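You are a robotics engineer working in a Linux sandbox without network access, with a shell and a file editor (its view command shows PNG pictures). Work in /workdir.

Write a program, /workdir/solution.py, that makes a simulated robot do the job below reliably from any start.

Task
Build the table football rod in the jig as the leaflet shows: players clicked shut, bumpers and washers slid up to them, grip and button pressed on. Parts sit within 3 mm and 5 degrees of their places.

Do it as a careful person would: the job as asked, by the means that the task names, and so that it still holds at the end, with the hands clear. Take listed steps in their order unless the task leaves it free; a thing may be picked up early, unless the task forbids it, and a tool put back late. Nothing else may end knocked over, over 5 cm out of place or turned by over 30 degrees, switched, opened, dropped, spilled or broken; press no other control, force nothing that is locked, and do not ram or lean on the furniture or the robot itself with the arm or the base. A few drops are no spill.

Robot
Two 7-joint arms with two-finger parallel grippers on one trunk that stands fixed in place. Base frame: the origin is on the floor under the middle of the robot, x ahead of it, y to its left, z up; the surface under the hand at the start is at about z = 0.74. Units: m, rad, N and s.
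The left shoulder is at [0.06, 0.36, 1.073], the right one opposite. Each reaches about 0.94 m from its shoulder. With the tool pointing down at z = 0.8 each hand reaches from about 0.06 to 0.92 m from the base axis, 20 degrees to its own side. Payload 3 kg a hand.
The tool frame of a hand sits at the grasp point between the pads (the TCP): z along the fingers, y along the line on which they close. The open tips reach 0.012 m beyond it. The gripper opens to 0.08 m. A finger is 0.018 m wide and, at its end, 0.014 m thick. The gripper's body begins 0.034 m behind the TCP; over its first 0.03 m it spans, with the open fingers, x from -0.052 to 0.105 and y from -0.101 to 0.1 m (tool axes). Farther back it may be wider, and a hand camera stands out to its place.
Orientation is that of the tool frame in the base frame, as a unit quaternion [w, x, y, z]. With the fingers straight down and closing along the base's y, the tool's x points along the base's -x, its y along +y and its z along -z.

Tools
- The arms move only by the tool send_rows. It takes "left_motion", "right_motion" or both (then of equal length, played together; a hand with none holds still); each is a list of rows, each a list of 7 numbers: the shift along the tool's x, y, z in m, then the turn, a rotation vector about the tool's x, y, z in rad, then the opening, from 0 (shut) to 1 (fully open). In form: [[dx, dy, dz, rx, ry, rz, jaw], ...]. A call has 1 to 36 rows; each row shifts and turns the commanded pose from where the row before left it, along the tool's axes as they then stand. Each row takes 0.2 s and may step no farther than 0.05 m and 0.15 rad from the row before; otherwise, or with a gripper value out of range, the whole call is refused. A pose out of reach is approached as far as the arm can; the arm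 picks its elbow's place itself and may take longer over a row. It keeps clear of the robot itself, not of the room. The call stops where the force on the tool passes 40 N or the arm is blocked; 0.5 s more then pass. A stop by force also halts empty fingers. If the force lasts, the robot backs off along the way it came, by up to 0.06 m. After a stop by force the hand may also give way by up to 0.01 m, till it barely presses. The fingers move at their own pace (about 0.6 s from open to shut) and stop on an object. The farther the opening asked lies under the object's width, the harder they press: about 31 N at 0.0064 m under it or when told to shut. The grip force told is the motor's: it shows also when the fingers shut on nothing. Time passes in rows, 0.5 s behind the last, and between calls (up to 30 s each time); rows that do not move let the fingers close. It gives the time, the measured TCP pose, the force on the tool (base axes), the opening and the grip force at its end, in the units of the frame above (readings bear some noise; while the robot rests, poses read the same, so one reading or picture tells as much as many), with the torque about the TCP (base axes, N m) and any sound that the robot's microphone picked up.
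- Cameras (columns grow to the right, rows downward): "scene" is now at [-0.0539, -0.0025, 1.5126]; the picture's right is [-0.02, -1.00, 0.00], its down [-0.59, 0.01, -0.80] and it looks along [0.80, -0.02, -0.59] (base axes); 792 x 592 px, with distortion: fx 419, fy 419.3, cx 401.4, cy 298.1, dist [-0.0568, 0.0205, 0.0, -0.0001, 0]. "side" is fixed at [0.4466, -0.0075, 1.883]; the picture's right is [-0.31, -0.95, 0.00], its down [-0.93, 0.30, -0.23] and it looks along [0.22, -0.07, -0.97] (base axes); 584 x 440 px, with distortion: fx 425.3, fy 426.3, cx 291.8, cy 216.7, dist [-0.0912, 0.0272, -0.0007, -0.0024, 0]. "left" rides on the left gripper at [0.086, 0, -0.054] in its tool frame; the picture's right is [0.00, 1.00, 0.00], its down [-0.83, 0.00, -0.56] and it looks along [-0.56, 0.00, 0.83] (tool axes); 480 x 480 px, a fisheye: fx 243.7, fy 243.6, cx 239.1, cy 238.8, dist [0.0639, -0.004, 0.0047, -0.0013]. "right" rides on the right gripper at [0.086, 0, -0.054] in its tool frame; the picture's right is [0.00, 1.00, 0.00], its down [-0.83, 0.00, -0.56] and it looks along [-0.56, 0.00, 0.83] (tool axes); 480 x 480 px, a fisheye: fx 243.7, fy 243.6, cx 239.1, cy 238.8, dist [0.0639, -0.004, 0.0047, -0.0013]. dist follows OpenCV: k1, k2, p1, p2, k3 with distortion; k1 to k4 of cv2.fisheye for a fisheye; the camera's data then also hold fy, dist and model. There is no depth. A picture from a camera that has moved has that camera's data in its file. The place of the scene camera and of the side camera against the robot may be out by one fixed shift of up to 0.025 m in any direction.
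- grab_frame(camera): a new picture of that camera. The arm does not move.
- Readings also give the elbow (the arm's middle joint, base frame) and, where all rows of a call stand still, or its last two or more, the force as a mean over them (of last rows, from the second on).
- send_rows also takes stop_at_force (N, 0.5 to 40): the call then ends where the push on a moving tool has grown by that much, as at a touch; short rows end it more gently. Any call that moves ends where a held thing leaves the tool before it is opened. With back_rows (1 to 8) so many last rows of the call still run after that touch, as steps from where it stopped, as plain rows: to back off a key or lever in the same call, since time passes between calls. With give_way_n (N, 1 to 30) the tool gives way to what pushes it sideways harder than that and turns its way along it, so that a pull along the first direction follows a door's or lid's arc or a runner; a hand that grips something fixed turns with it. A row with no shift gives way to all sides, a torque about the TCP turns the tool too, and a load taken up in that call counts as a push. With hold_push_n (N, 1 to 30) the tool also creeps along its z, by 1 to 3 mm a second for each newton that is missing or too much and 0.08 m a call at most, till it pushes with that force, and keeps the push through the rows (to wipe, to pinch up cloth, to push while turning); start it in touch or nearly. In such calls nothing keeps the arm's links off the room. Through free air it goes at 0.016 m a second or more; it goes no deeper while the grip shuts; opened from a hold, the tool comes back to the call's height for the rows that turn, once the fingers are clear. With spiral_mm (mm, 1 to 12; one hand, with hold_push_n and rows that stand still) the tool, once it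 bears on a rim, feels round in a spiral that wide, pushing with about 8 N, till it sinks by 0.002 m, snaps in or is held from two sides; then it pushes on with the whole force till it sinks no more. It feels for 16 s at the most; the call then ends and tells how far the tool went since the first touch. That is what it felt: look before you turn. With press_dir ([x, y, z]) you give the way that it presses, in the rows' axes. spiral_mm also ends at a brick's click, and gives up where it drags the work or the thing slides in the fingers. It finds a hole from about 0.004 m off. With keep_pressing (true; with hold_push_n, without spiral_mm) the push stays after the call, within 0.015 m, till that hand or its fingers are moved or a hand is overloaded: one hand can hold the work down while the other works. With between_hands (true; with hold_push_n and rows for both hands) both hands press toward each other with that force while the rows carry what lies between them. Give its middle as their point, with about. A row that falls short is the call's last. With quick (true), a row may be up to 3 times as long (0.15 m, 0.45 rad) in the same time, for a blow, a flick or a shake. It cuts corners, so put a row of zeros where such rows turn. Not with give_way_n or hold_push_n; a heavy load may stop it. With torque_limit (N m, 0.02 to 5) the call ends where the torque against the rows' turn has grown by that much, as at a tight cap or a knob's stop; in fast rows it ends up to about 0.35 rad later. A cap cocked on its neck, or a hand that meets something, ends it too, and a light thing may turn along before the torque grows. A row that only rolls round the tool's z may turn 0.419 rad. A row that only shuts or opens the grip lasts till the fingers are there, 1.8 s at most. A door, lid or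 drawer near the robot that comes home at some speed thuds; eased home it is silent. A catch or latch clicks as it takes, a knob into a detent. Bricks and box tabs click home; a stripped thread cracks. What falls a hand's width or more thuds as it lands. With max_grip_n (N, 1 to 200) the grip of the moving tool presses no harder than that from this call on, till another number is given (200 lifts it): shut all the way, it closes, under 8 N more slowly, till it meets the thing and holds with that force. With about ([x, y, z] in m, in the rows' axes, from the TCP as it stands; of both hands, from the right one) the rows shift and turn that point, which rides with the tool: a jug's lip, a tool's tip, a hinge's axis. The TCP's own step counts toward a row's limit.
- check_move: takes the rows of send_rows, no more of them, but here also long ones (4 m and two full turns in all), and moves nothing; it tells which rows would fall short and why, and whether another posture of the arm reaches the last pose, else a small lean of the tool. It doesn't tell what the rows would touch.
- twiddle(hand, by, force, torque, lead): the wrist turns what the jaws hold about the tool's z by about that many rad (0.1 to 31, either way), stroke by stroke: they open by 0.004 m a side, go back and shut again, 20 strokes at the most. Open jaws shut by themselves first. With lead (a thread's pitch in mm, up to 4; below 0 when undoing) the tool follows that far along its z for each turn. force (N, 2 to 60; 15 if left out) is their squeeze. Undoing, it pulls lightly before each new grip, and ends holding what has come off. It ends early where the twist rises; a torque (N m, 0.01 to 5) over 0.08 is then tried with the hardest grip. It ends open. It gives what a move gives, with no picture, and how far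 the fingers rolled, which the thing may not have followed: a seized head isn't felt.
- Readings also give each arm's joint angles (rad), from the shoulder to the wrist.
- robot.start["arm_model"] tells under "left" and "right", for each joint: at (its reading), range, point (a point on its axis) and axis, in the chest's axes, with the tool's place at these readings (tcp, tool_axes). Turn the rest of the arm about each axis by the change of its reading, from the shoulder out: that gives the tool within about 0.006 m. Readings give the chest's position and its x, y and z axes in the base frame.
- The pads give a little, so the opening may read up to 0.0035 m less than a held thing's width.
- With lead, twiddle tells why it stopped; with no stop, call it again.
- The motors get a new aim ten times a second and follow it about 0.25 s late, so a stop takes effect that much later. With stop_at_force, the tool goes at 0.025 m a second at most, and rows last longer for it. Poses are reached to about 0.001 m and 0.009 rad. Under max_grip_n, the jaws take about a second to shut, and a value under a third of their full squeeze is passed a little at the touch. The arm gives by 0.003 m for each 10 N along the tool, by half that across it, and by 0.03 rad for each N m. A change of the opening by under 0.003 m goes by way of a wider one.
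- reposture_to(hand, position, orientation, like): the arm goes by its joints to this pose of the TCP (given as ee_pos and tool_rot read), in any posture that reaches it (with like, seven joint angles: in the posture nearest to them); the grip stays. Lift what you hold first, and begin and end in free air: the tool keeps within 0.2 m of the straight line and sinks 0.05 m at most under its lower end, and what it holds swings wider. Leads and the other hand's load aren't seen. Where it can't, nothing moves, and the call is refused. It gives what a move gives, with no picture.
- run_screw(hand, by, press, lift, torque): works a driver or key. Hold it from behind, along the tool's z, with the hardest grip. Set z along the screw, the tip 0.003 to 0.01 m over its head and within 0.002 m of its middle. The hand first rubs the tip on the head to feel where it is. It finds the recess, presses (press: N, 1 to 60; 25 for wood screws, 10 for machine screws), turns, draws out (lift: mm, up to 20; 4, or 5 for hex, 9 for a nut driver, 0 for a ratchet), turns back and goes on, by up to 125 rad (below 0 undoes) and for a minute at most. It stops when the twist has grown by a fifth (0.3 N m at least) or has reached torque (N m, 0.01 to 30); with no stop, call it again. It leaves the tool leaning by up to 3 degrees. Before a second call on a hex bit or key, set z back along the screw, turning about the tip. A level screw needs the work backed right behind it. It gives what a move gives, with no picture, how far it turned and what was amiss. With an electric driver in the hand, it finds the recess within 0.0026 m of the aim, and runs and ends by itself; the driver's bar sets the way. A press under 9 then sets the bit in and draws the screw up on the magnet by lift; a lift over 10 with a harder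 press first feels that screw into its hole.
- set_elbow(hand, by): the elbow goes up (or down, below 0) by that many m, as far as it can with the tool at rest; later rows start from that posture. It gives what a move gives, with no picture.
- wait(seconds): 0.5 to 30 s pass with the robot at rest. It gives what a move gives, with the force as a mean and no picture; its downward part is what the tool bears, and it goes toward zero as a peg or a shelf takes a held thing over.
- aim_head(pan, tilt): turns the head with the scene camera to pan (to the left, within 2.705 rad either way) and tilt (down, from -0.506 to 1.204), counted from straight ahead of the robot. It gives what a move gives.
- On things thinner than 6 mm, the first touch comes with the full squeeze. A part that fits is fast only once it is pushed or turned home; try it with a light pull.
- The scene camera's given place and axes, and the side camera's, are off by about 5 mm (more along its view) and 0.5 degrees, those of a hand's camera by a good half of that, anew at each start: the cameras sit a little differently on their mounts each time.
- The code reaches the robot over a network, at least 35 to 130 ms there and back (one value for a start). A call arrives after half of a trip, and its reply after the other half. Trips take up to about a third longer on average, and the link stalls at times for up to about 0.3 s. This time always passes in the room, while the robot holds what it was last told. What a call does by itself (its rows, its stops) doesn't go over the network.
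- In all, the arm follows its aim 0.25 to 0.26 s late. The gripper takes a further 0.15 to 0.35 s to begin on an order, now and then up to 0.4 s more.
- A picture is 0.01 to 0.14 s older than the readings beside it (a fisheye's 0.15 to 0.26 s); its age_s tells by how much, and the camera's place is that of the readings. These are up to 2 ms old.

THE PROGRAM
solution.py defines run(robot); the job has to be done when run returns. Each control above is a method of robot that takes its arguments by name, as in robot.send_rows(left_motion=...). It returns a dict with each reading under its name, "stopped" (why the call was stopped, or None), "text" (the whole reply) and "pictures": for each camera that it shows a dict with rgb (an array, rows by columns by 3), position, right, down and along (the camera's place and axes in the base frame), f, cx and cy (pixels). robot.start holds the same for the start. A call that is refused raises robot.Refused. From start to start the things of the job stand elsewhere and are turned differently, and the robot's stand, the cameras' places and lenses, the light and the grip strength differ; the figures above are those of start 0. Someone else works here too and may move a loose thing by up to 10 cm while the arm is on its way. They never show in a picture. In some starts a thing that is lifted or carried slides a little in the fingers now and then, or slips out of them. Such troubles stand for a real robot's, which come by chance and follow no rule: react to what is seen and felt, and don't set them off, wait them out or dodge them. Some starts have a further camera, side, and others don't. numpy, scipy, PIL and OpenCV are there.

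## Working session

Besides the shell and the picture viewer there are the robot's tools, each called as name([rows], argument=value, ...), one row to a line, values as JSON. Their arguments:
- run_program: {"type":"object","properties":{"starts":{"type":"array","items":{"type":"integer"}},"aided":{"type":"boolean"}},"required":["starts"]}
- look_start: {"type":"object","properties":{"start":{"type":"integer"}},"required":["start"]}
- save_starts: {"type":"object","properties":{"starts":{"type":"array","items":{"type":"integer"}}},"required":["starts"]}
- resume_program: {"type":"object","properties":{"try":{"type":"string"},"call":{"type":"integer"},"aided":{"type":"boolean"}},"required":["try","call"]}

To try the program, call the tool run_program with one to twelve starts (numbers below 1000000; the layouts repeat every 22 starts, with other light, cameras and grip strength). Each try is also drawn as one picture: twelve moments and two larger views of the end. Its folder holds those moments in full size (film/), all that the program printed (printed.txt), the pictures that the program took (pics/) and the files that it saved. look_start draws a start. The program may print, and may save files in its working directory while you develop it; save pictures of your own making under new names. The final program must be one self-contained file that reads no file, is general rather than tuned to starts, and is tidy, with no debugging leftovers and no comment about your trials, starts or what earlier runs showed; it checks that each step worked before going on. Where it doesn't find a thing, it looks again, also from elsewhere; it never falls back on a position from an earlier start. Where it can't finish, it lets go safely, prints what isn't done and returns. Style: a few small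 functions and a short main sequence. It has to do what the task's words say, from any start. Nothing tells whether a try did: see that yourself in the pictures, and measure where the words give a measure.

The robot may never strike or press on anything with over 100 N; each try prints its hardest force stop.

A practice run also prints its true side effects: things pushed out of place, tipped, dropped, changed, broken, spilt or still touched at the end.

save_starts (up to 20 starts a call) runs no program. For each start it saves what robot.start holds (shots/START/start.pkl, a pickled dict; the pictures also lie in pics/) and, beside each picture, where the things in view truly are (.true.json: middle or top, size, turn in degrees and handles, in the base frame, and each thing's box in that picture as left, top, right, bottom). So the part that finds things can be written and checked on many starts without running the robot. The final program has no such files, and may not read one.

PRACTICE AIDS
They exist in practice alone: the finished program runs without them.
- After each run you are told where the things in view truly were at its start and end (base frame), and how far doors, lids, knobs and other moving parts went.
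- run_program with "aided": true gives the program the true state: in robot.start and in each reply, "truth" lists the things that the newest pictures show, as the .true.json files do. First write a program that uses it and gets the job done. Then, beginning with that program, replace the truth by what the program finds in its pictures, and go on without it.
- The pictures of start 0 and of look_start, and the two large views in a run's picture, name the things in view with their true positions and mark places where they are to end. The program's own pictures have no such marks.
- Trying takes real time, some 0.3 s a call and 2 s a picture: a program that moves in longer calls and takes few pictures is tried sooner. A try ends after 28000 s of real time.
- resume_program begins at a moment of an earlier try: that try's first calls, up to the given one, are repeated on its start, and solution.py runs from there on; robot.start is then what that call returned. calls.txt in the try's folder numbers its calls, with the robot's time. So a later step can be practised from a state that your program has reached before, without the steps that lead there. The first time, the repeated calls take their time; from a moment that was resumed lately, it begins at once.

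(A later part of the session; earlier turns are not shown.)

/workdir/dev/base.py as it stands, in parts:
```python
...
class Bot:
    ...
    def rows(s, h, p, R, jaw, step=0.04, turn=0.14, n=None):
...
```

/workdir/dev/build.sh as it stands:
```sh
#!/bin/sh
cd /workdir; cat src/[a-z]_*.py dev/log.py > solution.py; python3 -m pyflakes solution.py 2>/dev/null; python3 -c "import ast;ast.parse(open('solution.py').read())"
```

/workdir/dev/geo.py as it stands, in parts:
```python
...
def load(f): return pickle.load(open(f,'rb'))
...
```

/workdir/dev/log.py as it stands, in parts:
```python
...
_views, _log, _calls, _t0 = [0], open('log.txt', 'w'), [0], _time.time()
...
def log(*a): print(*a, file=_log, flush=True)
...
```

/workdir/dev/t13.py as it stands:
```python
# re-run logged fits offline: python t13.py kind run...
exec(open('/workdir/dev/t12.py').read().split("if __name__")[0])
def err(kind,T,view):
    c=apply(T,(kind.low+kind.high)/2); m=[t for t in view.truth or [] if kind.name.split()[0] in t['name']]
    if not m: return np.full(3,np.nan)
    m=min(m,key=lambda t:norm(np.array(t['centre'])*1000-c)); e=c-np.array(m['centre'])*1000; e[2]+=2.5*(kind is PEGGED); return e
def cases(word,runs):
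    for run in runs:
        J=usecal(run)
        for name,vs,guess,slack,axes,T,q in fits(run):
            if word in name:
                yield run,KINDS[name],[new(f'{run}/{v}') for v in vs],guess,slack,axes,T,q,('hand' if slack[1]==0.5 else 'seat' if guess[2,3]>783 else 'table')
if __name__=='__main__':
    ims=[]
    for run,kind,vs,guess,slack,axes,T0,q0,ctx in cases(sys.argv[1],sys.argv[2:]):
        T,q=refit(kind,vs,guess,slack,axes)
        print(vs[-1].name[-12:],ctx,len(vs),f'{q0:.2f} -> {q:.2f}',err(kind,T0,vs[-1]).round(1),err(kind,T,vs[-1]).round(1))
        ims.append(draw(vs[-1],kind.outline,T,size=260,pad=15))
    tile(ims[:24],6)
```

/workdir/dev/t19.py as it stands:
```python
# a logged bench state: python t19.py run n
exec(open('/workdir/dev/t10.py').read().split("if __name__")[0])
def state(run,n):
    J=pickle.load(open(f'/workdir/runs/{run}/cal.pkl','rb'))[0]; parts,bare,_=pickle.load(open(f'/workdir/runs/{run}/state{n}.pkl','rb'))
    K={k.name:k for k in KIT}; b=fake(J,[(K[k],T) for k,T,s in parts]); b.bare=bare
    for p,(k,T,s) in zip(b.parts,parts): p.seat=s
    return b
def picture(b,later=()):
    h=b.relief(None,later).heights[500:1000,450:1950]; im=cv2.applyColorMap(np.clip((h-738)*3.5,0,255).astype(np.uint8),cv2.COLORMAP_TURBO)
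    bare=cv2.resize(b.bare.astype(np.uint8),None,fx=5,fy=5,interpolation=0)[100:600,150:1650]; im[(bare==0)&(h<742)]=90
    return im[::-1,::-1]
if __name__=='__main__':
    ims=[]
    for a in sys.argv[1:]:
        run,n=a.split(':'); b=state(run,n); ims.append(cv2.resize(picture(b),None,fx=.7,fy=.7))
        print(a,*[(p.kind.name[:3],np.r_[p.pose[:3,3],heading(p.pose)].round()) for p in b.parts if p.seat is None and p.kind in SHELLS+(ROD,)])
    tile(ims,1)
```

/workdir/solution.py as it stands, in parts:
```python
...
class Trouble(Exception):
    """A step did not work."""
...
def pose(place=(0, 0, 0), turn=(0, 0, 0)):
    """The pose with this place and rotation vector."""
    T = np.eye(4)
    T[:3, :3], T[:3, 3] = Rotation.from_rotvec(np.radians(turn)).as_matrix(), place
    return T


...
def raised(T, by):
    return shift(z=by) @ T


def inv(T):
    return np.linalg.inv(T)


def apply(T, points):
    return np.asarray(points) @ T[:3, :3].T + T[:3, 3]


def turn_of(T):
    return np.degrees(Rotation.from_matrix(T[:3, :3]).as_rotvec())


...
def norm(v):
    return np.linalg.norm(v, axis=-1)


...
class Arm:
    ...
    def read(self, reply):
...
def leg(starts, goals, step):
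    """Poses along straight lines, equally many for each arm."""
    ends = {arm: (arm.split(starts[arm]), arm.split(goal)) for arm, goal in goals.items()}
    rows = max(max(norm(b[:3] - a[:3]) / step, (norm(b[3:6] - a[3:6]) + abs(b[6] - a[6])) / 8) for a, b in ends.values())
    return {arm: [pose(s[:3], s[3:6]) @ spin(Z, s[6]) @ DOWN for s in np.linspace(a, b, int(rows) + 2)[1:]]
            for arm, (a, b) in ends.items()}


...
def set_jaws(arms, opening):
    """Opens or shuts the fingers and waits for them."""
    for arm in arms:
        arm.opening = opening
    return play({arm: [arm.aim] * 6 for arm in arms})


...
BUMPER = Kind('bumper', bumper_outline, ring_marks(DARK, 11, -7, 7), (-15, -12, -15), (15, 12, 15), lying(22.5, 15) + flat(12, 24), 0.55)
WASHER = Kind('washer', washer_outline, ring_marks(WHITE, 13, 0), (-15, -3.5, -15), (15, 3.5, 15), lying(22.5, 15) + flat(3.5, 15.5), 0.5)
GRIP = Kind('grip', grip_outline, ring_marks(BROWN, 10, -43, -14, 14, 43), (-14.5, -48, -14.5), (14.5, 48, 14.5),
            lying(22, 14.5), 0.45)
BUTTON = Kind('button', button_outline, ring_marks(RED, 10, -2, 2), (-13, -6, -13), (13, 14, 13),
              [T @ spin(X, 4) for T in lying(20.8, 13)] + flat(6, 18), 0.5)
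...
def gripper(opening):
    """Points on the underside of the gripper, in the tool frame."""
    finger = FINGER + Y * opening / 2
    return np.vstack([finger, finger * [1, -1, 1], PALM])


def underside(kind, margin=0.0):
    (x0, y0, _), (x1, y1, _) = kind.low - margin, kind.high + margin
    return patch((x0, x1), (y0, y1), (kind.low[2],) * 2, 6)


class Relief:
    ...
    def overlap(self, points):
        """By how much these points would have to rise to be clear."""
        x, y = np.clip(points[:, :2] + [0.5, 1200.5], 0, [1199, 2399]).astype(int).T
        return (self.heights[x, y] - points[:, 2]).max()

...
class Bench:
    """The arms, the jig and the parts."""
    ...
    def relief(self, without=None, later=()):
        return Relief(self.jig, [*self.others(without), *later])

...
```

```bash
cd /workdir && cat src/f_job.py; cat dev/log.py dev/x_drop.py
```

```text
# ---------------------------------------------------------------- handling parts

def take(bench, part, tools, width):
    """Lowers the open hands to their tool poses, grips a part of this width and lifts it a little."""
    bench.travel({arm: raised(tool, 25) for arm, tool in tools.items()})
    creep(tools, -25 * Z, 6, 9, 3)
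    if any((arm.pose - tool)[2, 3] > 3.5 for arm, tool in tools.items()):
        raise Trouble(f'the fingers met something on the way to the {part.kind.name}')
    settle(tools, 0.8)
    set_jaws(tools, 0)
    if not all(-4 < arm.width - width < 0.8 for arm in tools):
        raise Trouble(f'the fingers did not close on the {part.kind.name}')
    for arm, tool in tools.items():
        centred = shift(y=-(inv(arm.pose) @ tool)[1, 3])
        arm.load, arm.held, arm.snapped = part, centred @ inv(arm.pose) @ part.pose, False
    go({arm: raised(arm.aim, 25) for arm in tools}, step=8, stop_at_force=20)


def slide(bench, part, hop):
    """Presses the shut fingers on a shell and draws it over the table."""
    arm, tool = hop.arm, hop.start @ hop.grasp.tool
    bench.travel({arm: raised(tool, 8)})
    move({arm: raised(tool, -4)}, step=2, stop_at_force=2)
    play(leg({arm: arm.aim}, {arm: moved(arm.aim, (hop.end - hop.start)[:3, 3])}, 6), hold_push_n=4, press_dir=(-arm.aim[2, :3]).tolist())
    part.pose = moved(part.pose, (arm.pose - tool)[:3, 3] * [1, 1, 0])
    go({arm: raised(arm.aim, 25)})


def measure_in_hand(arm):
    """Measures how the load has sunk and tipped in the fingers. What shows poorly is left to the sense of touch."""
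    view, kind = View(arm), arm.load.kind
    across = view.tool[:3, 1]
    level = unit(np.cross(across, Z))
    slack = [0.5, 0.5, 4, 0.4, 4 if kind in SHELLS else 2 if kind is GRIP else 0.3, 0.4]
    T, share = refit(kind, [view], view.tool @ arm.held, slack, np.c_[level, across, np.cross(level, across)])
    if share > 0.8 * kind.least:
        arm.held = inv(view.tool) @ T
    elif kind in SHELLS and fit(kind.outline, [view], view.tool @ arm.held, [0.5] * 6, (2,))[1] < 0.25:
        raise Trouble(f'the {kind.name} has slipped in the fingers')


def lower(arms, goal):
    """Lowers the load to a pose until it bears. Returns how far above that pose it stopped."""
    tools = {arm: goal @ inv(arm.held) for arm in arms}
    go({arm: raised(tool, 16) for arm, tool in tools.items()}, step=10)
    creep({arm: raised(tool, -4) for arm, tool in tools.items()}, -20 * Z, 5, 5, 2)
    return max((arm.pose - tool)[2, 3] for arm, tool in tools.items())


def let_go(arms, opening):
    """Opens the fingers and lifts them clear."""
    for arm in arms:
        if arm.load:
            arm.load.pose, arm.load = arm.pose @ arm.held, None
    set_jaws(arms, opening)
    go({arm: raised(arm.aim, 25) for arm in arms}, step=10, rest=1)


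def advance(bench, part, path, later=()):
    """Closes in on a part, looking and planning anew on the way, and makes its next hop.

    A hop to a place on the table is completed. The last hop is returned with the part still in the hand.
    """
    views = []
    for height in 70, 25:
        hop, last = route(bench, part, path, later)
        hop.arm.opening = hop.grasp.opening
        bench.travel({hop.arm: raised(hop.start @ hop.grasp.tool, height)})
        views.append(View(hop.arm))
        if not bench.locate(part, views):
            raise Trouble(f'the {part.kind.name} is not where it was')
    hop, last = route(bench, part, path, later)
    hop.arm.opening, part.pose = hop.grasp.opening, hop.start
    if last and later:
        return hop
    if not hop.grasp.width:
        return slide(bench, part, hop)
    take(bench, part, {hop.arm: hop.start @ hop.grasp.tool}, hop.grasp.width)
    if last:
        return hop
    bench.travel({hop.arm: raised(hop.end @ inv(hop.arm.held), 30)})
    measure_in_hand(hop.arm)
    if lower([hop.arm], hop.end) > 6:
        raise Trouble(f'something is in the way of the {part.kind.name}')
    let_go([hop.arm], hop.grasp.opening)
    part.pose = bench.rested(part.kind, part.pose)
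    return None


def handiest(bench, kind, path):
    """The loose part of a kind that is easiest to bring to a seat."""
    def effort(part):
        try:
            hop, last = route(bench, part, path)
        except Trouble:
            return np.inf
        return hop.cost + 10 * (not last) + norm((part.pose - path[-1])[:3, 3]) / 100

    if not bench.loose(kind):
        raise Trouble(f'no {kind.name} is to be seen')
    return min(bench.loose(kind), key=effort)


def fetch(bench, part, path):
    """Gets a part into a hand that can take it along the path into its seat."""
    for _ in range(5):
        hop = advance(bench, part, path)
        if hop:
            return hop
    raise Trouble(f'the {part.kind.name} cannot be gripped properly')


def is_seated(bench, arm, part, seat):
    """Looks at a part from where the hand is and from higher up. Returns whether it shows close to its seat."""
    views = [View(arm)]
    go({arm: raised(arm.aim, 35)}, rest=1)
    part.pose = seat
    return bench.locate(part, views + [View(arm)]) and close(part.pose, seat, 3 if part.seat is None else 8, 3.5)


def recover(bench):
    """Puts down what is still held, near where it was taken, and lifts the hands clear."""
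    carriers = [arm for arm in bench.arms if arm.load and arm.width > 5]
    if carriers:
        goal = carriers[0].load.pose
        try:
            if not close(carriers[0].pose @ carriers[0].held, goal, 6, 10):
                bench.travel({arm: raised(goal @ inv(arm.held), 25) for arm in carriers})
                lower(carriers, goal)
        except Trouble as trouble:
            print(f'While putting the {carriers[0].load.kind.name} back: {trouble}')
    for arm in bench.arms:
        arm.opening, arm.load = max(arm.opening, min(arm.width + 14, 80)), None
    play({arm: [arm.aim] * 6 for arm in bench.arms})
    move({arm: raised(arm.aim, max(950 - arm.aim[2, 3], 0)) for arm in bench.arms}, step=15)


# ---------------------------------------------------------------- the leaflet's steps

FEELERS = (0, 0), (0, 1.5), (0, -1.5), (1.5, 0), (-1.5, 0), (0, 3.5), (0, -3.5), (2, 2), (-2, -2), (2, -2), (-2, 2)


def touch(bench, kind, grasps, path):
    """The best hop on which the fingers follow a mounted part along a path."""
    hops = holds(Relief(bench.jig), itertools.product(bench.arms, grasps), kind, path)
    if not hops:
        raise Trouble(f'the {kind.name} is out of reach')
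    return hops[0]


def lay_in(bench, kind, seat):
    """Fetches a shell and lowers it into its seat, feeling round for the way in if it sticks."""
    part = handiest(bench, kind, [seat])
    hop = fetch(bench, part, [seat])
    arm = hop.arm
    bench.travel({arm: raised(seat @ inv(arm.held), 30)})
    measure_in_hand(arm)
    if not bench.relief().admits(arm, raised(seat, 2) @ inv(arm.held), hop.grasp.opening):
        raise Trouble(f'the {kind.name} has slid too far in the fingers')
    if lower([arm], seat) > 2 or kind is STRIPED and not arm.snapped:
        play({arm: [arm.aim] * 3}, hold_push_n=10 if kind is STRIPED else 4, spiral_mm=3, press_dir=(-arm.aim[2, :3]).tolist())
    part.seat, part.snapped = seat if arm.snapped else None, arm.snapped
    let_go([arm], hop.grasp.opening)
    if not is_seated(bench, arm, part, seat) and not arm.snapped:
        raise Trouble(f'the {kind.name} has not gone home')
    part.seat = seat
    return part


def press_shut(bench, part):
    """Presses on the chest of a striped shell with the shut fingertips."""
    _, arm, press, seat, _ = touch(bench, STRIPED, PRESSES, [part.seat])
    arm.opening = 50
    bench.travel({arm: raised(seat @ press.tool, 25)})
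    if not is_seated(bench, arm, part, seat):
        part.seat = None
        raise Trouble('a striped shell has come off')
    set_jaws([arm], 0)
    go({arm: raised(seat @ press.tool, 8)}, step=15)
    part.snapped = creep({arm: raised(seat @ press.tool, -8)}, -16 * Z, 12, 8, 2) and (arm.pose - seat @ press.tool)[2, 3] < 2
    go({arm: raised(arm.aim, 25)})
    if not part.snapped:
        raise Trouble('a player does not shut')


def seat_shell(bench, kind, seat):
    """Lays a pegged shell into its nest, or snaps a striped one onto it."""
    part = bench.mounted_at(seat) or lay_in(bench, kind, seat)
    if kind is STRIPED and not part.snapped:
        press_shut(bench, part)


def clear_rod_ends(bench, seats):
    """Moves striped shells out of places where the gripper will have no room once the rod is in."""
    later = [(ROD, rod_seat(bench))] + [(STRIPED, raised(seat, -13)) for seat in seats]
    for part in bench.loose(STRIPED):
        for _ in range(4):
            if not route(bench, part, seats[1:2], later)[1]:
                advance(bench, part, seats[1:2], later)


def rod_seat(bench):
    return bench.jig @ shift(y=-345)


def rod_grasp(bench, arm, rod):
    """The most upright way for an arm to hold its end of the rod, at both ends of the rod's way."""
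    relief = bench.relief(rod)
    for lean, pitch in sorted(itertools.product(range(10, 40, 5), (0, 10, 20)), key=sum):
        grasp = shift(y=327 + 302 * arm.side) @ spin(Y, -lean) @ spin(X, -pitch * arm.side) @ hand(0, 0, 2, -90 * arm.side)
        if all(relief.admits(arm, T @ grasp, 30) for T in (rod.pose, rod_seat(bench))):
            return grasp
    raise Trouble('there is no room to grip the rod')


def seat_rod(bench):
    """Lifts the rod with both hands and lays it into the shells, the pegs in its holes."""
    if not bench.loose(ROD):
        raise Trouble('the rod is not to be seen')
    rod, seat, arms, views = bench.loose(ROD)[0], rod_seat(bench), bench.arms, []
    grasps = {arm: rod_grasp(bench, arm, rod) for arm in arms}
    bench.right.opening = bench.left.opening = 30
    for height in 70, 25:
        bench.travel({arm: raised(rod.pose @ grasps[arm], height) for arm in arms})
        views.append(View(bench.right))
        if not bench.locate(rod, views):
            raise Trouble('the rod is not where it was')
    take(bench, rod, {arm: rod.pose @ grasps[arm] for arm in arms}, 14)
    bench.travel({arm: raised(seat @ inv(arm.held), 25) for arm in arms})
    if all(lower(arms, seat @ shift(x, y)) > 2.5 for x, y in FEELERS[:5]):
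        raise Trouble('the pegs have not found the holes in the rod')
    let_go(arms, 30)
    if not is_seated(bench, bench.right, rod, seat):
        raise Trouble('the rod does not lie in the shells')
    rod.seat = seat


def thread(arm, entry, depth):
    """Feels for the rod's end with the load, and slides it on until it snaps or is so far past the entry. Returns whether it did."""
    for x, z in FEELERS:
        line = entry @ shift(x, 0, z)
        move({arm: line @ shift(y=-4) @ inv(arm.held)}, step=4, stop_at_force=8)
        creep({arm: line @ shift(y=depth) @ inv(arm.held)}, (depth + 4) * line[:3, 1], 8)
        if arm.snapped or arm.width < 5 or (inv(entry) @ arm.pose @ arm.held)[1, 3] > depth - 4:
            return arm.snapped or arm.width > 5
    move({arm: entry @ shift(y=-4) @ inv(arm.held)}, step=4, stop_at_force=8)
    return False


def put_on(bench, kind, entry, seat):
    """Fetches a round part and puts it onto the rod: a ring only just over the end, the grip and the button all the way."""
    depth = norm((seat - entry)[:3, 3]) + 5 if kind in PRESSED else 16 + 2 * kind.high[1]
    path = [entry, entry @ shift(y=depth)]
    part = handiest(bench, kind, path)
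    hop = fetch(bench, part, path)
    arm, rolled = hop.arm, hop.end @ shift(y=-depth)
    for _ in range(2):
        bench.travel({arm: moved(rolled @ shift(y=-12), -30 * X) @ inv(arm.held)})
        measure_in_hand(arm)
        if thread(arm, rolled, depth):
            part.seat = seat
            let_go([arm], 46)
            part.snapped = arm.snapped
            return part
        if arm.width < 5:
            break
    raise Trouble(f'the {kind.name} does not go onto the rod')


def shortfall(part):
    """How far a round part on the rod is from its seat."""
    return -(inv(part.seat) @ part.pose)[1, 3]


def fork(bench, part):
    """The hop on which the fingers, forked round the rod, come up behind a round part and follow it to its seat."""
    grasp = Grasp(0, shift(y=part.kind.low[1] - 9.5) @ hand(0, 0, 4, 90), 0, 10 if part.kind is BUTTON else 20, False)
    return touch(bench, part.kind, [grasp], [part.seat @ shift(y=-max(shortfall(part), 0) - 8), part.seat])


def push_home(bench, part, beyond):
    """Pushes a round part along the rod, slowly at the last, until it bears or is so far beyond its seat."""
    _, arm, grasp, start, end = fork(bench, part)
    arm.opening, arm.snapped, way = grasp.opening + 12, False, end[:3, 1]
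    near, goal = end @ shift(y=-8) @ grasp.tool, end @ shift(y=beyond) @ grasp.tool
    bench.travel({arm: raised(start @ grasp.tool, 25)})
    if creep({arm: start @ grasp.tool}, -25 * Z, 5, 13, 4):
        raise Trouble(f'the fingers met something behind the {part.kind.name}')
    set_jaws([arm], grasp.opening)
    if not (creep({arm: near}, (near - start @ grasp.tool)[:3, 3], 8, 20, 4) or creep({arm: goal}, (8 + beyond) * way, 8)):
        settle({arm: goal})
    part.pose, part.snapped = arm.pose @ inv(grasp.tool), part.snapped or arm.snapped
    go({arm: moved(arm.aim, -5 * way)}, step=5)
    let_go([arm], 46)


def seat_round(bench, kind, seat, lead):
    """Puts a bumper, a washer, the grip or the button on from a place lead mm before its seat, and sees it home."""
    entry = seat @ shift(y=-lead)
    part = bench.mounted_at(seat) or put_on(bench, kind, entry, seat)
    if shortfall(part) > 4 or kind in PRESSED and not part.snapped:
        push_home(bench, part, 9 * (kind in PRESSED))
    for tolerance in 1, 1.5, 2, 2.5:
        hop = fork(bench, part)
        hop.arm.opening = 46
        bench.travel({hop.arm: raised(hop.end @ hop.grasp.tool, 25)})
        if not is_seated(bench, hop.arm, part, seat):
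            part.pose = entry
            push_home(bench, part, 9)
            if shortfall(part) < -6:
                part.seat = None
                raise Trouble(f'the {kind.name} is not on the rod')
        if shortfall(part) < tolerance:
            return
        push_home(bench, part, 0)
    raise Trouble(f'the {kind.name} does not go home')


def leaflet(bench):
    """The steps in their order, as (what, function, arguments)."""
    nests = {'right': -170, 'middle': 0, 'left': 170}
    ends = {'right': (bench.jig, 370), 'left': (bench.jig @ spin(Z, 180), 300)}
    tops = {name: bench.jig @ shift(0, y, 6.5) for name, y in nests.items()}
    rings = [(f'{name} {kind.name}', seat_round, kind, end @ shift(0, -place, -0.6), length - place + kind.high[1] + 8)
             for kind, place in ((BUMPER, 199), (WASHER, 214.5)) for name, (end, length) in ends.items()]
    return [*((f'{name} pegged shell', seat_shell, PEGGED, raised(top, -13)) for name, top in tops.items()),
            ('room for the rod', clear_rod_ends, list(tops.values())), ('rod', seat_rod),
            *((f'{name} striped shell', seat_shell, STRIPED, top) for name, top in tops.items()), *rings,
            ('grip', seat_round, GRIP, bench.jig @ shift(y=-373), 53), ('button', seat_round, BUTTON, bench.jig @ shift(y=-427), 16),
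            *((f'last check of the {what}', *step) for what, *step in rings[:1:-1])]


def persist(bench, what, step, *arguments):
    """Does a step. After a trouble it frees the hands, looks over the table and tries again."""
    for attempt in range(6):
        try:
            if attempt:
                bench.park(*bench.arms)
                bench.survey()
            step(bench, *arguments)
            return True
        except (Trouble, bench.right.robot.Refused) as trouble:
            print(f'{what}: {trouble}')
            recover(bench)
    return False


def have_sprung(bench):
    """Whether something was heard to pop open since the last call. No player counts as shut after that."""
    popped = any(arm.popped for arm in bench.arms)
    bench.right.popped = bench.left.popped = False
    for part in bench.parts:
        part.snapped &= not (popped and part.kind is STRIPED)
    return popped


def build(bench):
    """Works through the leaflet. Returns the steps that are not done."""
    steps = leaflet(bench)
    players = [step for step in steps if step[2:3] == (STRIPED,)]
    while steps and persist(bench, *steps[0]):
        steps = (players if have_sprung(bench) else []) + steps[1:]
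    return [step[0] for step in steps]


def run(robot):
    bench = Bench(robot)
    undone = build(bench) if persist(bench, 'survey', Bench.survey) else ['every step']
    persist(bench, 'parking', Bench.park, *bench.arms)
    print('Not done: ' + ', '.join(undone) if undone else 'The rod is built.')

# ---- debug layer (not part of the final program)
import pickle, time as _time
np.set_printoptions(precision=1, suppress=True, linewidth=200)
DBG = False
_views, _log, _calls, _t0 = [0], open('log.txt', 'w'), [0], _time.time()
def vec(T): return np.r_[T[:3, 3], turn_of(T)]
def log(*a): print(*a, file=_log, flush=True)
_print = print
def print(*a, **k):
    _print(*a, **k)
    if 'file' not in k: log('##', *a)
_view_init = View.__init__
class _Cam:
    def __init__(self, robot): self.robot = robot
    def grab_frame(self, camera):
        self.reply = self.robot.grab_frame(camera=camera); return self.reply
_truth = [None]
def _logged_view(self, arm):
    robot = arm.robot; arm.robot = cam = _Cam(robot)
    _view_init(self, arm); arm.robot = robot; _calls[0] += 1
    pic = dict(cam.reply['pictures'][arm.name])
    for k in (arm.name + '_ee_pos', arm.name + '_tool_rot', arm.name + '_width'): pic[k] = arm.reply[k]
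    pic['truth'], pic['hand'], pic['mount'], pic['held'] = cam.reply.get('truth'), arm.name, arm.mount, arm.held
    self.name, self.truth = f'v{_views[0]:03d}', pic['truth']; _views[0] += 1
    pic['rgb'] = cv2.imencode('.png', np.asarray(pic['rgb']))[1]
    pickle.dump(pic, open(self.name + '.pkl', 'wb'))
View.__init__ = _logged_view
_play = play
def play(paths, **o):
    cut = _play(paths, **o); _calls[0] += (len(next(iter(paths.values()))) + 35) // 36
    for a in paths:
        heard = a.reply['text'].partition('heard:')[2].split('\n')[0]
        if cut == 'out of reach': log('   q', a.name[0], np.degrees(a.reply[a.name + '_joint angles']).round(), [l[:200] for l in a.reply['text'].split('\n') if 'out of reach' in l and a.name in l])
        if cut or heard or 'hold_push_n' in o:
            log(f'   c{_calls[0]} t{a.reply["time_s"]:.0f}', a.name[0], a.pose[:3, 3], f'w{a.width:.1f} F', a.force, {k[:6]: v for k, v in o.items() if k != 'press_dir'}, ('STOP' if 'as much as was asked' in cut else cut[:260]) if cut else '', heard[:60])
    return cut
def _err(kind, T, view):
    if not view.truth: return ''
    c = apply(T, (kind.low + kind.high) / 2); m = [t for t in view.truth if kind.name.split()[0] in t['name']]
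    if not m: return 'no truth'
    m = min(m, key=lambda t: norm(np.array(t['centre']) * 1000 - c)); e = c - np.array(m['centre']) * 1000; e[2] += 2.5 * (kind is PEGGED)
    return f'err {e} ' + (f'{wrap(heading(T) - m["yaw"] - 90):.1f}' if kind in SHELLS else '') + f' tilt {m.get("tilt")}'
_refit, _search, _in_search = refit, search, [0]
def refit(kind, views, guess, slack, axes=np.eye(3)):
    T, q = _refit(kind, views, guess, slack, axes)
    if not _in_search[0]:
        log('  fit', kind.name[:6], [v.name for v in views], f'q{q:.2f}', T[:3, 3], 'd', np.r_[(T - guess)[:3, 3] @ axes, turn_of(T @ inv(guess)) @ axes], _err(kind, T, views[-1]))
        pickle.dump((kind.name, [v.name for v in views], guess, slack, axes, T, q), open('fits.pkl', 'ab'))
    return T, q
def search(kind, views, table, count, known=()):
    _in_search[0] = 1; F = _search(kind, views, table, count, known); _in_search[0] = 0
    if count: log('  search', kind.name[:6], views[0].name, len(views), len(F), '/', count, *[np.r_[T[:3, 3], heading(T)].round() for T in F])
    return F
_verify = verify
def verify(*a):
    was = _in_search[0]; _in_search[0] = 1; r = _verify(*a); _in_search[0] = was; return r
_route, _last = route, [None]
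def route(bench, part, path, later=()):
    hop, last = _route(bench, part, path, later); _last[0] = hop, last; return hop, last
def _wrap(name, before=None, after=None):
    f = globals()[name]
    def g(*a, **k):
        if before: before(*a, **k)
        r = f(*a, **k)
        if after: after(r, *a, **k)
        return r
    globals()[name] = g
def _hop(*a):
    if _last[0]:
        h, last = _last[0]; log('  hop', h.arm.name, 'last' if last else 'via', f'cost {h.cost:.1f} open {h.grasp.opening}', h.arm.split(h.start @ h.grasp.tool).round(), '->', h.arm.split(h.end @ h.grasp.tool).round())
_wrap('take', _hop); _wrap('slide', _hop)
_wrap('thread', None, lambda r, a, e, d: log(f'  thread {r}', (inv(e) @ a.pose @ a.held)[:3, 3], f'of {d:.1f}'))
_wrap('creep', None, lambda r, g, way, *a: [log(f'   creep c{_calls[0]}', arm.name[0], way, r, 'off', (arm.pose - T)[:3, 3], f'w{arm.width:.1f} F', arm.force) for arm, T in g.items()])
_wrap('lower', None, lambda r, *a: log(f'  gap {r:.1f}'))
_wrap('persist', lambda b, what, *a: log(f'== {what} (call {_calls[0]}, real {_time.time() - _t0:.0f}s)', *[np.degrees(x.reply[x.name + '_joint angles']).round().astype(int) for x in b.arms]))
_wrap('leaflet', lambda b: (log('jig', vec(b.jig), *[vec(inv(CAMERA) @ a.mount) for a in b.arms]), pickle.dump((b.jig, {a.name: a.mount for a in b.arms}), open('cal.pkl', 'wb'))))
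_unwind = Arm.unwind
def _logged_unwind(a):
    q = np.degrees(a.reply[a.name + '_joint angles']).round(); _unwind(a)
    if abs(q[2]) > 63: _calls[0] += 1; log('## unwound', a.name, q, np.degrees(a.reply[a.name + '_joint angles']).round(), a.pose[:3, 3])
Arm.unwind = _logged_unwind
_dumps = [0]
def _dump(b, *a):
    pickle.dump(([(p.kind.name, p.pose, p.seat) for p in b.parts], b.bare, [v.name for v in b.views]), open(f'state{_dumps[0]}.pkl', 'wb')); log(f'  state{_dumps[0]}'); _dumps[0] += 1
_wrap('recover', _dump)
def drop_carry(bench, arm, goal, share):
    points = np.vstack([gripper(arm.width), apply(arm.held, underside(arm.load.kind))])
    path = leg({arm: arm.aim}, {arm: goal}, 15)[arm]
    rise = max(bench.relief().overlap(np.vstack([apply(T, points) for T in [arm.aim] + path])) + 15, 0)
    poses = [arm.aim]
    for G in raised(arm.aim, rise), raised(goal, rise), goal:
        poses += leg({arm: poses[-1]}, {arm: G}, 40)[arm]; poses += poses[-1:]
    poses = poses[1:37]; rows = []
    for k, T in enumerate(poses):
        step, arm.aim = inv(arm.aim) @ T, T
        rows.append([*(step[:3, 3] / 1000).tolist(), *np.radians(turn_of(step)).tolist(), 0.5 if k >= share * len(poses) - 2 else 0.0])
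    arm.read(arm.robot.send_rows(**{arm.name + '_motion': rows})); arm.aim, arm.opening = arm.pose, 40
    log('drop', arm.load.kind.name, f'row {share * len(poses):.0f} of {len(poses)}', poses[min(int(share * len(poses)), len(poses) - 1)][:3, 3])
    bench.parts.remove(arm.load); arm.load = None
def run(robot):
    b = Bench(robot); b.survey(); rng = np.random.default_rng(int(abs(robot.start['left_ee_pos'][1]) * 1e4))
    for what, f, *a in leaflet(b)[8:14]:
        kind, seat, lead = a; entry = seat @ shift(y=-lead); path = [entry, entry @ shift(y=30)]
        try:
            hop = fetch(b, handiest(b, kind, path), path)
            drop_carry(b, hop.arm, moved(hop.end @ shift(y=-42), -30 * X) @ inv(hop.arm.held), rng.uniform(0.1, 0.9))
        except Trouble as e: print(what, e); recover(b)
    b.park(*b.arms); robot.wait(seconds=5); b.survey()
    views = b.views; th = {(t['name'], tuple(np.round(t['centre'], 2))): t for v in views for t in v.truth}
    for t in th.values():
        if 'shell' not in t['name'] and 'rod' not in t['name']: log('truth', t['name'], np.array(t['centre']) * 1000, t.get('yaw'), t.get('tilt'))
    for p in b.parts:
        if p.kind in RINGS + PRESSED: log('found', p.kind.name, p.pose[:3, 3], p.pose[:3, 1] * 10)
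```

```bash
cd /workdir && cp -r src /tmp/src_027pre && sh dev/build.sh && (OMP_NUM_THREADS=1 python3 dev/t20.py 0 44 > /tmp/t20.txt 2>&1 &) ; cat dev/t14.py; cat dev/show.sh; ls runs | tail -20; OMP_NUM_THREADS=1 timeout 400 python3 dev/t14.py 025_start29:0 025_start30:0 025_start31:0 025_start40:0 2>&1 | tail -50
```

```text
# offline survey test on logged runs: python t14.py run:first_view[:count] ...
exec(open('/workdir/dev/t13.py').read().split("if __name__=='__main__':\n    ims")[0])
import time
for a in sys.argv[1:]:
    run,k,*n=a.split(':'); J=usecal(run); views=news(run,range(int(k),int(k)+int(n[0] if n else 4))); t=time.time()
    b=Bench.__new__(Bench); b.arms=b.right,b.left=ARMS['right'],ARMS['left']; b.jig=J; b.parts=[]; b.views=views
    b.take_stock()
    views[-1].truth=truth_of(views)
    print(a,len(b.parts),round(time.time()-t),' '.join(f'{p.kind.name[:2]}{norm(err(p.kind,p.pose,views[-1])):.1f}' for p in b.parts))
#!/bin/sh
# show.sh run "step" nlines
sed -n "/== $2/,\$p" /workdir/runs/$1/log.txt | grep -v "search.* \([0-9]\) / \1" | sed "s/stopped in row [0-9]* (\w* hand): //; s/; the commanded.*goal//; s/the commanded pose is now the measured one//; s/ tilt 90//; s/it sank and bears again, or is held from two sides/SANK/; s/'//g; s/  */ /g; s/\[ /[/g" | cut -c1-${4:-170} | head -${3:-20}
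022_start5
022_start8
023_start8
024_start8
025_start29
025_start30
025_start31
025_start32
025_start33
025_start35
025_start37
025_start38
025_start39
025_start40
025_start41
025_start42
026_start1
026_start14
026_start6
026_start9
025_start29:0 13 31 pe0.4 pe0.5 pe0.7 st1.9 st2.2 st1.0 ro1.7 gr2.1 bu0.6 bu0.5 wa1.1 wa2.4 bu0.9
025_start30:0 13 23 pe1.0 pe1.9 pe1.4 st1.0 st1.1 st1.7 ro0.8 gr1.9 bu0.3 bu0.1 wa1.8 wa5.6 bu0.5
025_start31:0 13 25 pe0.2 pe0.6 pe0.6 st0.7 st0.8 st0.7 ro1.1 gr1.3 bu1.2 bu0.5 wa1.0 wa1.8 bu1.2
025_start40:0 13 22 pe1.0 pe0.6 pe1.2 st1.3 st1.3 st1.7 ro1.3 gr1.9 bu0.2 bu0.3 wa1.2 wa5.8 bu0.8
```

```bash
cd /workdir && cat > dev/x_drop2.py <<'EOF'

# ---- practice only: lets go of some loads in mid-carry
_rng, _todrop = [None], []
_glide = Bench.glide
def _dropping_glide(bench, goals):
    arm = next(iter(goals))
    if len(goals) == 1 and arm.load and arm.load.kind in _todrop and norm((goals[arm] - arm.aim)[:2, 3]) > 30:
        _todrop.remove(arm.load.kind); goal, share = goals[arm], _rng[0].uniform(0.05, 0.95)
        points = np.vstack([gripper(arm.width), apply(arm.held, underside(arm.load.kind))])
        path = leg({arm: arm.aim}, {arm: goal}, 15)[arm]
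        rise = max(bench.relief().overlap(np.vstack([apply(T, points) for T in [arm.aim] + path])) + 15, 0)
        poses = [arm.aim]
        for G in raised(arm.aim, rise), raised(goal, rise), goal:
            poses += leg({arm: poses[-1]}, {arm: G}, 40)[arm]; poses += poses[-1:]
        poses = poses[1:37]; rows = []; first = max(int(share * len(poses)) - 2, 0)
        for k, T in enumerate(poses[:first + 4]):
            step, arm.aim = inv(arm.aim) @ T, T
            rows.append([*(step[:3, 3] / 1000).tolist(), *np.radians(turn_of(step)).tolist(), 0.55 if k >= first else 0.0])
        arm.read(arm.robot.send_rows(**{arm.name + '_motion': rows})); arm.aim = arm.pose; _calls[0] += 1
        log('## inject drop', arm.load.kind.name, f'row {first} of {len(poses)}', arm.pose[:3, 3])
        set_jaws([arm], 0)
        raise Trouble('injected drop')
    return _glide(bench, goals)
Bench.glide = _dropping_glide
_run = run
def run(robot):
    _rng[0] = np.random.default_rng(int(abs(robot.start['left_ee_pos'][1]) * 1e4))
    kinds = [BUMPER, WASHER, GRIP, BUTTON]
    _todrop[:] = [kinds[k] for k in _rng[0].permutation(4)[:3]]
    _run(robot)
EOF
cat src/[a-z]_*.py dev/log.py dev/x_drop2.py > solution.py; python3 -c "import ast;ast.parse(open('solution.py').read())"; cat /tmp/t20.txt | tail
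```

```text
(no output)
```

run_program(starts=[1,6,9,14], aided=true)

```text
start 1: the program ran to its end; ended at 1080 s after 604 calls; force stops 0; side effects: none; picture: runs/027_start1/film.png
truly, at the start (base frame, m): steel rod middle [0.905, -0.13, 0.777], turned 90.0 degrees; pegged player shell middle [0.624, 0.179, 0.749], turned -34.0 degrees; pegged player shell middle [0.841, 0.239, 0.749], turned 170.0 degrees; pegged player shell middle [0.646, 0.299, 0.749], turned -73.0 degrees; rubber bumper middle [0.639, 0.005, 0.763], turned 0.0 degrees; nylon washer middle [0.641, 0.056, 0.763], turned -180.0 degrees; rubber bumper middle [0.639, -0.265, 0.763], turned 0.0 degrees; nylon washer middle [0.642, -0.316, 0.763], turned -180.0 degrees; striped player shell middle [0.58, -0.186, 0.746], turned -178.0 degrees; striped player shell middle [0.854, -0.471, 0.746], turned -109.0 degrees; striped player shell middle [0.709, -0.524, 0.746], turned -115.0 degrees; wooden grip middle [0.641, -0.1, 0.762], turned 180.0 degrees; end button middle [0.641, -0.199, 0.761], turned 134.0 degrees
truly, at the end (base frame, m): steel rod middle [0.81, -0.167, 0.793], turned 92.0 degrees; pegged player shell middle [0.787, -0.3, 0.789], turned -91.0 degrees; pegged player shell middle [0.787, 0.04, 0.789], turned -91.0 degrees; pegged player shell middle [0.787, -0.13, 0.789], turned -91.0 degrees; rubber bumper middle [0.81, 0.069, 0.792], turned 0.0 degrees; nylon washer middle [0.81, 0.084, 0.792], turned -180.0 degrees; rubber bumper middle [0.81, -0.33, 0.792], turned 179.0 degrees; nylon washer middle [0.81, -0.346, 0.792], turned 180.0 degrees; striped player shell middle [0.787, 0.039, 0.8], turned -91.0 degrees; striped player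 shell middle [0.787, -0.301, 0.8], turned -91.0 degrees; striped player shell middle [0.787, -0.131, 0.8], turned -91.0 degrees; wooden grip middle [0.691, -0.165, 0.755], turned 5.0 degrees; end button middle [0.641, -0.199, 0.761], turned 134.0 degrees; floor fan vanes middle [0.45, 0.764, 0.99], turned to 0.0 degrees (shut 0.0, open 180.0)
truly, parts that move: floor fan vanes turns from 0 (shut) to 180 (open) degrees: 0 at the start, 0 to 0 on the way, 0 at the end
right bumper: injected drop
grip: injected drop
grip: there is no room to handle the grip
grip: there is no room to handle the grip
grip: there is no room to handle the grip
grip: there is no room to handle the grip
grip: there is no room to handle the grip
Not done: grip, button, last check of the left washer, last check of the right washer

start 6: the program ran to its end; ended at 1246 s after 572 calls; force stops 0; side effects: rod washer on the floor; picture: runs/027_start6/film.png
truly, at the start (base frame, m): steel rod middle [0.905, -0.13, 0.777], turned 90.0 degrees; pegged player shell middle [0.739, 0.328, 0.749], turned 108.0 degrees; pegged player shell middle [0.627, 0.193, 0.749], turned 45.0 degrees; pegged player shell middle [0.801, 0.185, 0.749], turned -166.0 degrees; rubber bumper middle [0.639, 0.005, 0.763], turned 0.0 degrees; nylon washer middle [0.641, 0.056, 0.763], turned -180.0 degrees; rubber bumper middle [0.639, -0.265, 0.763], turned 0.0 degrees; nylon washer middle [0.641, -0.316, 0.763], turned -180.0 degrees; striped player shell middle [0.659, -0.374, 0.746], turned -110.0 degrees; striped player shell middle [0.711, -0.457, 0.746], turned -94.0 degrees; striped player shell middle [0.759, -0.587, 0.746], turned 137.0 degrees; wooden grip middle [0.641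, -0.1, 0.762], turned 180.0 degrees; end button middle [0.641, -0.199, 0.761], turned 134.0 degrees
truly, at the end (base frame, m): steel rod middle [0.81, -0.166, 0.793], turned 2.0 degrees; pegged player shell middle [0.787, 0.039, 0.789], turned -91.0 degrees; pegged player shell middle [0.788, -0.3, 0.789], turned -90.0 degrees; pegged player shell middle [0.788, -0.131, 0.789], turned -91.0 degrees; rubber bumper middle [0.81, 0.07, 0.792], turned 0.0 degrees; nylon washer middle [0.811, -0.344, 0.792], turned -180.0 degrees; rubber bumper middle [0.811, -0.329, 0.792], turned 0.0 degrees; nylon washer middle [-0.373, -0.358, 0.015], turned -178.0 degrees; striped player shell middle [0.788, -0.3, 0.8], turned -90.0 degrees; striped player shell middle [0.788, -0.131, 0.8], turned -90.0 degrees; striped player shell middle [0.787, 0.039, 0.8], turned -90.0 degrees; wooden grip middle [0.641, -0.1, 0.762], turned 180.0 degrees; end button middle [0.641, -0.199, 0.761], turned 134.0 degrees; floor fan vanes middle [0.45, 0.763, 0.99], turned to 0.0 degrees (shut 0.0, open 180.0)
truly, parts that move: floor fan vanes turns from 0 (shut) to 180 (open) degrees: 0 at the start, 0 to 0 on the way, 0 at the end
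right washer: injected drop
left washer: no washer is to be seen
left washer: no washer is to be seen
left washer: no washer is to be seen
left washer: no washer is to be seen
left washer: no washer is to be seen
left washer: no washer is to be seen
Not done: left washer, grip, button, last check of the left washer, last check of the right washer

start 9: the program ran to its end; ended at 1149 s after 641 calls; force stops 0; side effects: none; picture: runs/027_start9/film.png
truly, at the start (base frame, m): steel rod middle [0.905, 0.07, 0.777], turned 90.0 degrees; pegged player shell middle [0.642, 0.355, 0.749], turned 176.0 degrees; pegged player shell middle [0.756, 0.527, 0.749], turned -90.0 degrees; pegged player shell middle [0.786, 0.399, 0.749], turned -117.0 degrees; rubber bumper middle [0.639, 0.205, 0.763], turned 0.0 degrees; nylon washer middle [0.641, 0.256, 0.763], turned -180.0 degrees; rubber bumper middle [0.639, -0.065, 0.763], turned 0.0 degrees; nylon washer middle [0.641, -0.116, 0.763], turned -180.0 degrees; striped player shell middle [0.611, -0.205, 0.746], turned -100.0 degrees; striped player shell middle [0.806, -0.285, 0.746], turned -177.0 degrees; striped player shell middle [0.627, -0.379, 0.746], turned 158.0 degrees; wooden grip middle [0.641, 0.1, 0.762], turned 180.0 degrees; end button middle [0.641, 0.001, 0.761], turned 134.0 degrees
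truly, at the end (base frame, m): steel rod middle [0.81, 0.035, 0.793], turned 173.0 degrees; pegged player shell middle [0.787, -0.1, 0.789], turned -90.0 degrees; pegged player shell middle [0.787, 0.239, 0.789], turned -90.0 degrees; pegged player shell middle [0.787, 0.07, 0.789], turned -90.0 degrees; rubber bumper middle [0.809, 0.268, 0.792], turned 180.0 degrees; nylon washer middle [0.809, 0.284, 0.792], turned 0.0 degrees; rubber bumper middle [0.811, -0.13, 0.792], turned -180.0 degrees; nylon washer middle [0.811, -0.145, 0.792], turned -180.0 degrees; striped player shell middle [0.787, -0.1, 0.8], turned -90.0 degrees; striped player shell middle [0.787, 0.07, 0.8], turned -90.0 degrees; striped player shell middle [0.787, 0.239, 0.8], turned -90.0 degrees; wooden grip middle [0.69, -0.051, 0.755], turned 180.0 degrees; end button middle [0.641, 0.001, 0.761], turned 134.0 degrees
right bumper: injected drop
grip: injected drop
grip: there is no room to handle the grip
grip: there is no room to handle the grip
grip: there is no room to handle the grip
grip: there is no room to handle the grip
grip: there is no room to handle the grip
Not done: grip, button, last check of the left washer, last check of the right washer

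start 14: the program ran to its end; ended at 1595 s after 724 calls; force stops 0; side effects: none; picture: runs/027_start14/film.png
truly, at the start (base frame, m): steel rod middle [0.905, -0.18, 0.777], turned 90.0 degrees; pegged player shell middle [0.871, 0.162, 0.749], turned -65.0 degrees; pegged player shell middle [0.67, 0.215, 0.749], turned -101.0 degrees; pegged player shell middle [0.68, 0.113, 0.749], turned -81.0 degrees; rubber bumper middle [0.639, -0.045, 0.763], turned 0.0 degrees; nylon washer middle [0.641, 0.006, 0.763], turned -180.0 degrees; rubber bumper middle [0.639, -0.315, 0.763], turned 0.0 degrees; nylon washer middle [0.642, -0.366, 0.763], turned -180.0 degrees; striped player shell middle [0.682, -0.612, 0.746], turned -94.0 degrees; striped player shell middle [0.687, -0.49, 0.746], turned -137.0 degrees; striped player shell middle [0.832, -0.498, 0.746], turned -171.0 degrees; wooden grip middle [0.641, -0.15, 0.762], turned 180.0 degrees; end button middle [0.641, -0.249, 0.761], turned 134.0 degrees
truly, at the end (base frame, m): steel rod middle [0.81, -0.215, 0.793], turned 174.0 degrees; pegged player shell middle [0.787, -0.01, 0.789], turned -91.0 degrees; pegged player shell middle [0.787, -0.18, 0.789], turned -91.0 degrees; pegged player shell middle [0.788, -0.349, 0.789], turned -90.0 degrees; rubber bumper middle [0.81, -0.379, 0.792], turned 0.0 degrees; nylon washer middle [0.81, -0.394, 0.792], turned 180.0 degrees; rubber bumper middle [0.81, 0.021, 0.792], turned 0.0 degrees; nylon washer middle [0.686, -0.068, 0.755], turned -90.0 degrees; striped player shell middle [0.787, -0.01, 0.8], turned -91.0 degrees; striped player shell middle [0.788, -0.35, 0.8], turned -90.0 degrees; striped player shell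 middle [0.787, -0.18, 0.8], turned -91.0 degrees; wooden grip middle [0.641, -0.15, 0.762], turned 180.0 degrees; end button middle [0.641, -0.249, 0.761], turned 134.0 degrees; floor fan vanes middle [0.45, 0.714, 0.99], turned to 0.0 degrees (shut 0.0, open 180.0)
truly, parts that move: floor fan vanes turns from 0 (shut) to 180 (open) degrees: 0 at the start, 0 to 0 on the way, 0 at the end
right bumper: injected drop
right washer: injected drop
right washer: the washer is not where it was
left washer: the washer is not where it was
left washer: the washer is not where it was
left washer: the washer is not where it was
left washer: the washer is not where it was
left washer: the washer is not where it was
left washer: the washer is not where it was
Not done: left washer, grip, button, last check of the left washer, last check of the right washer
```

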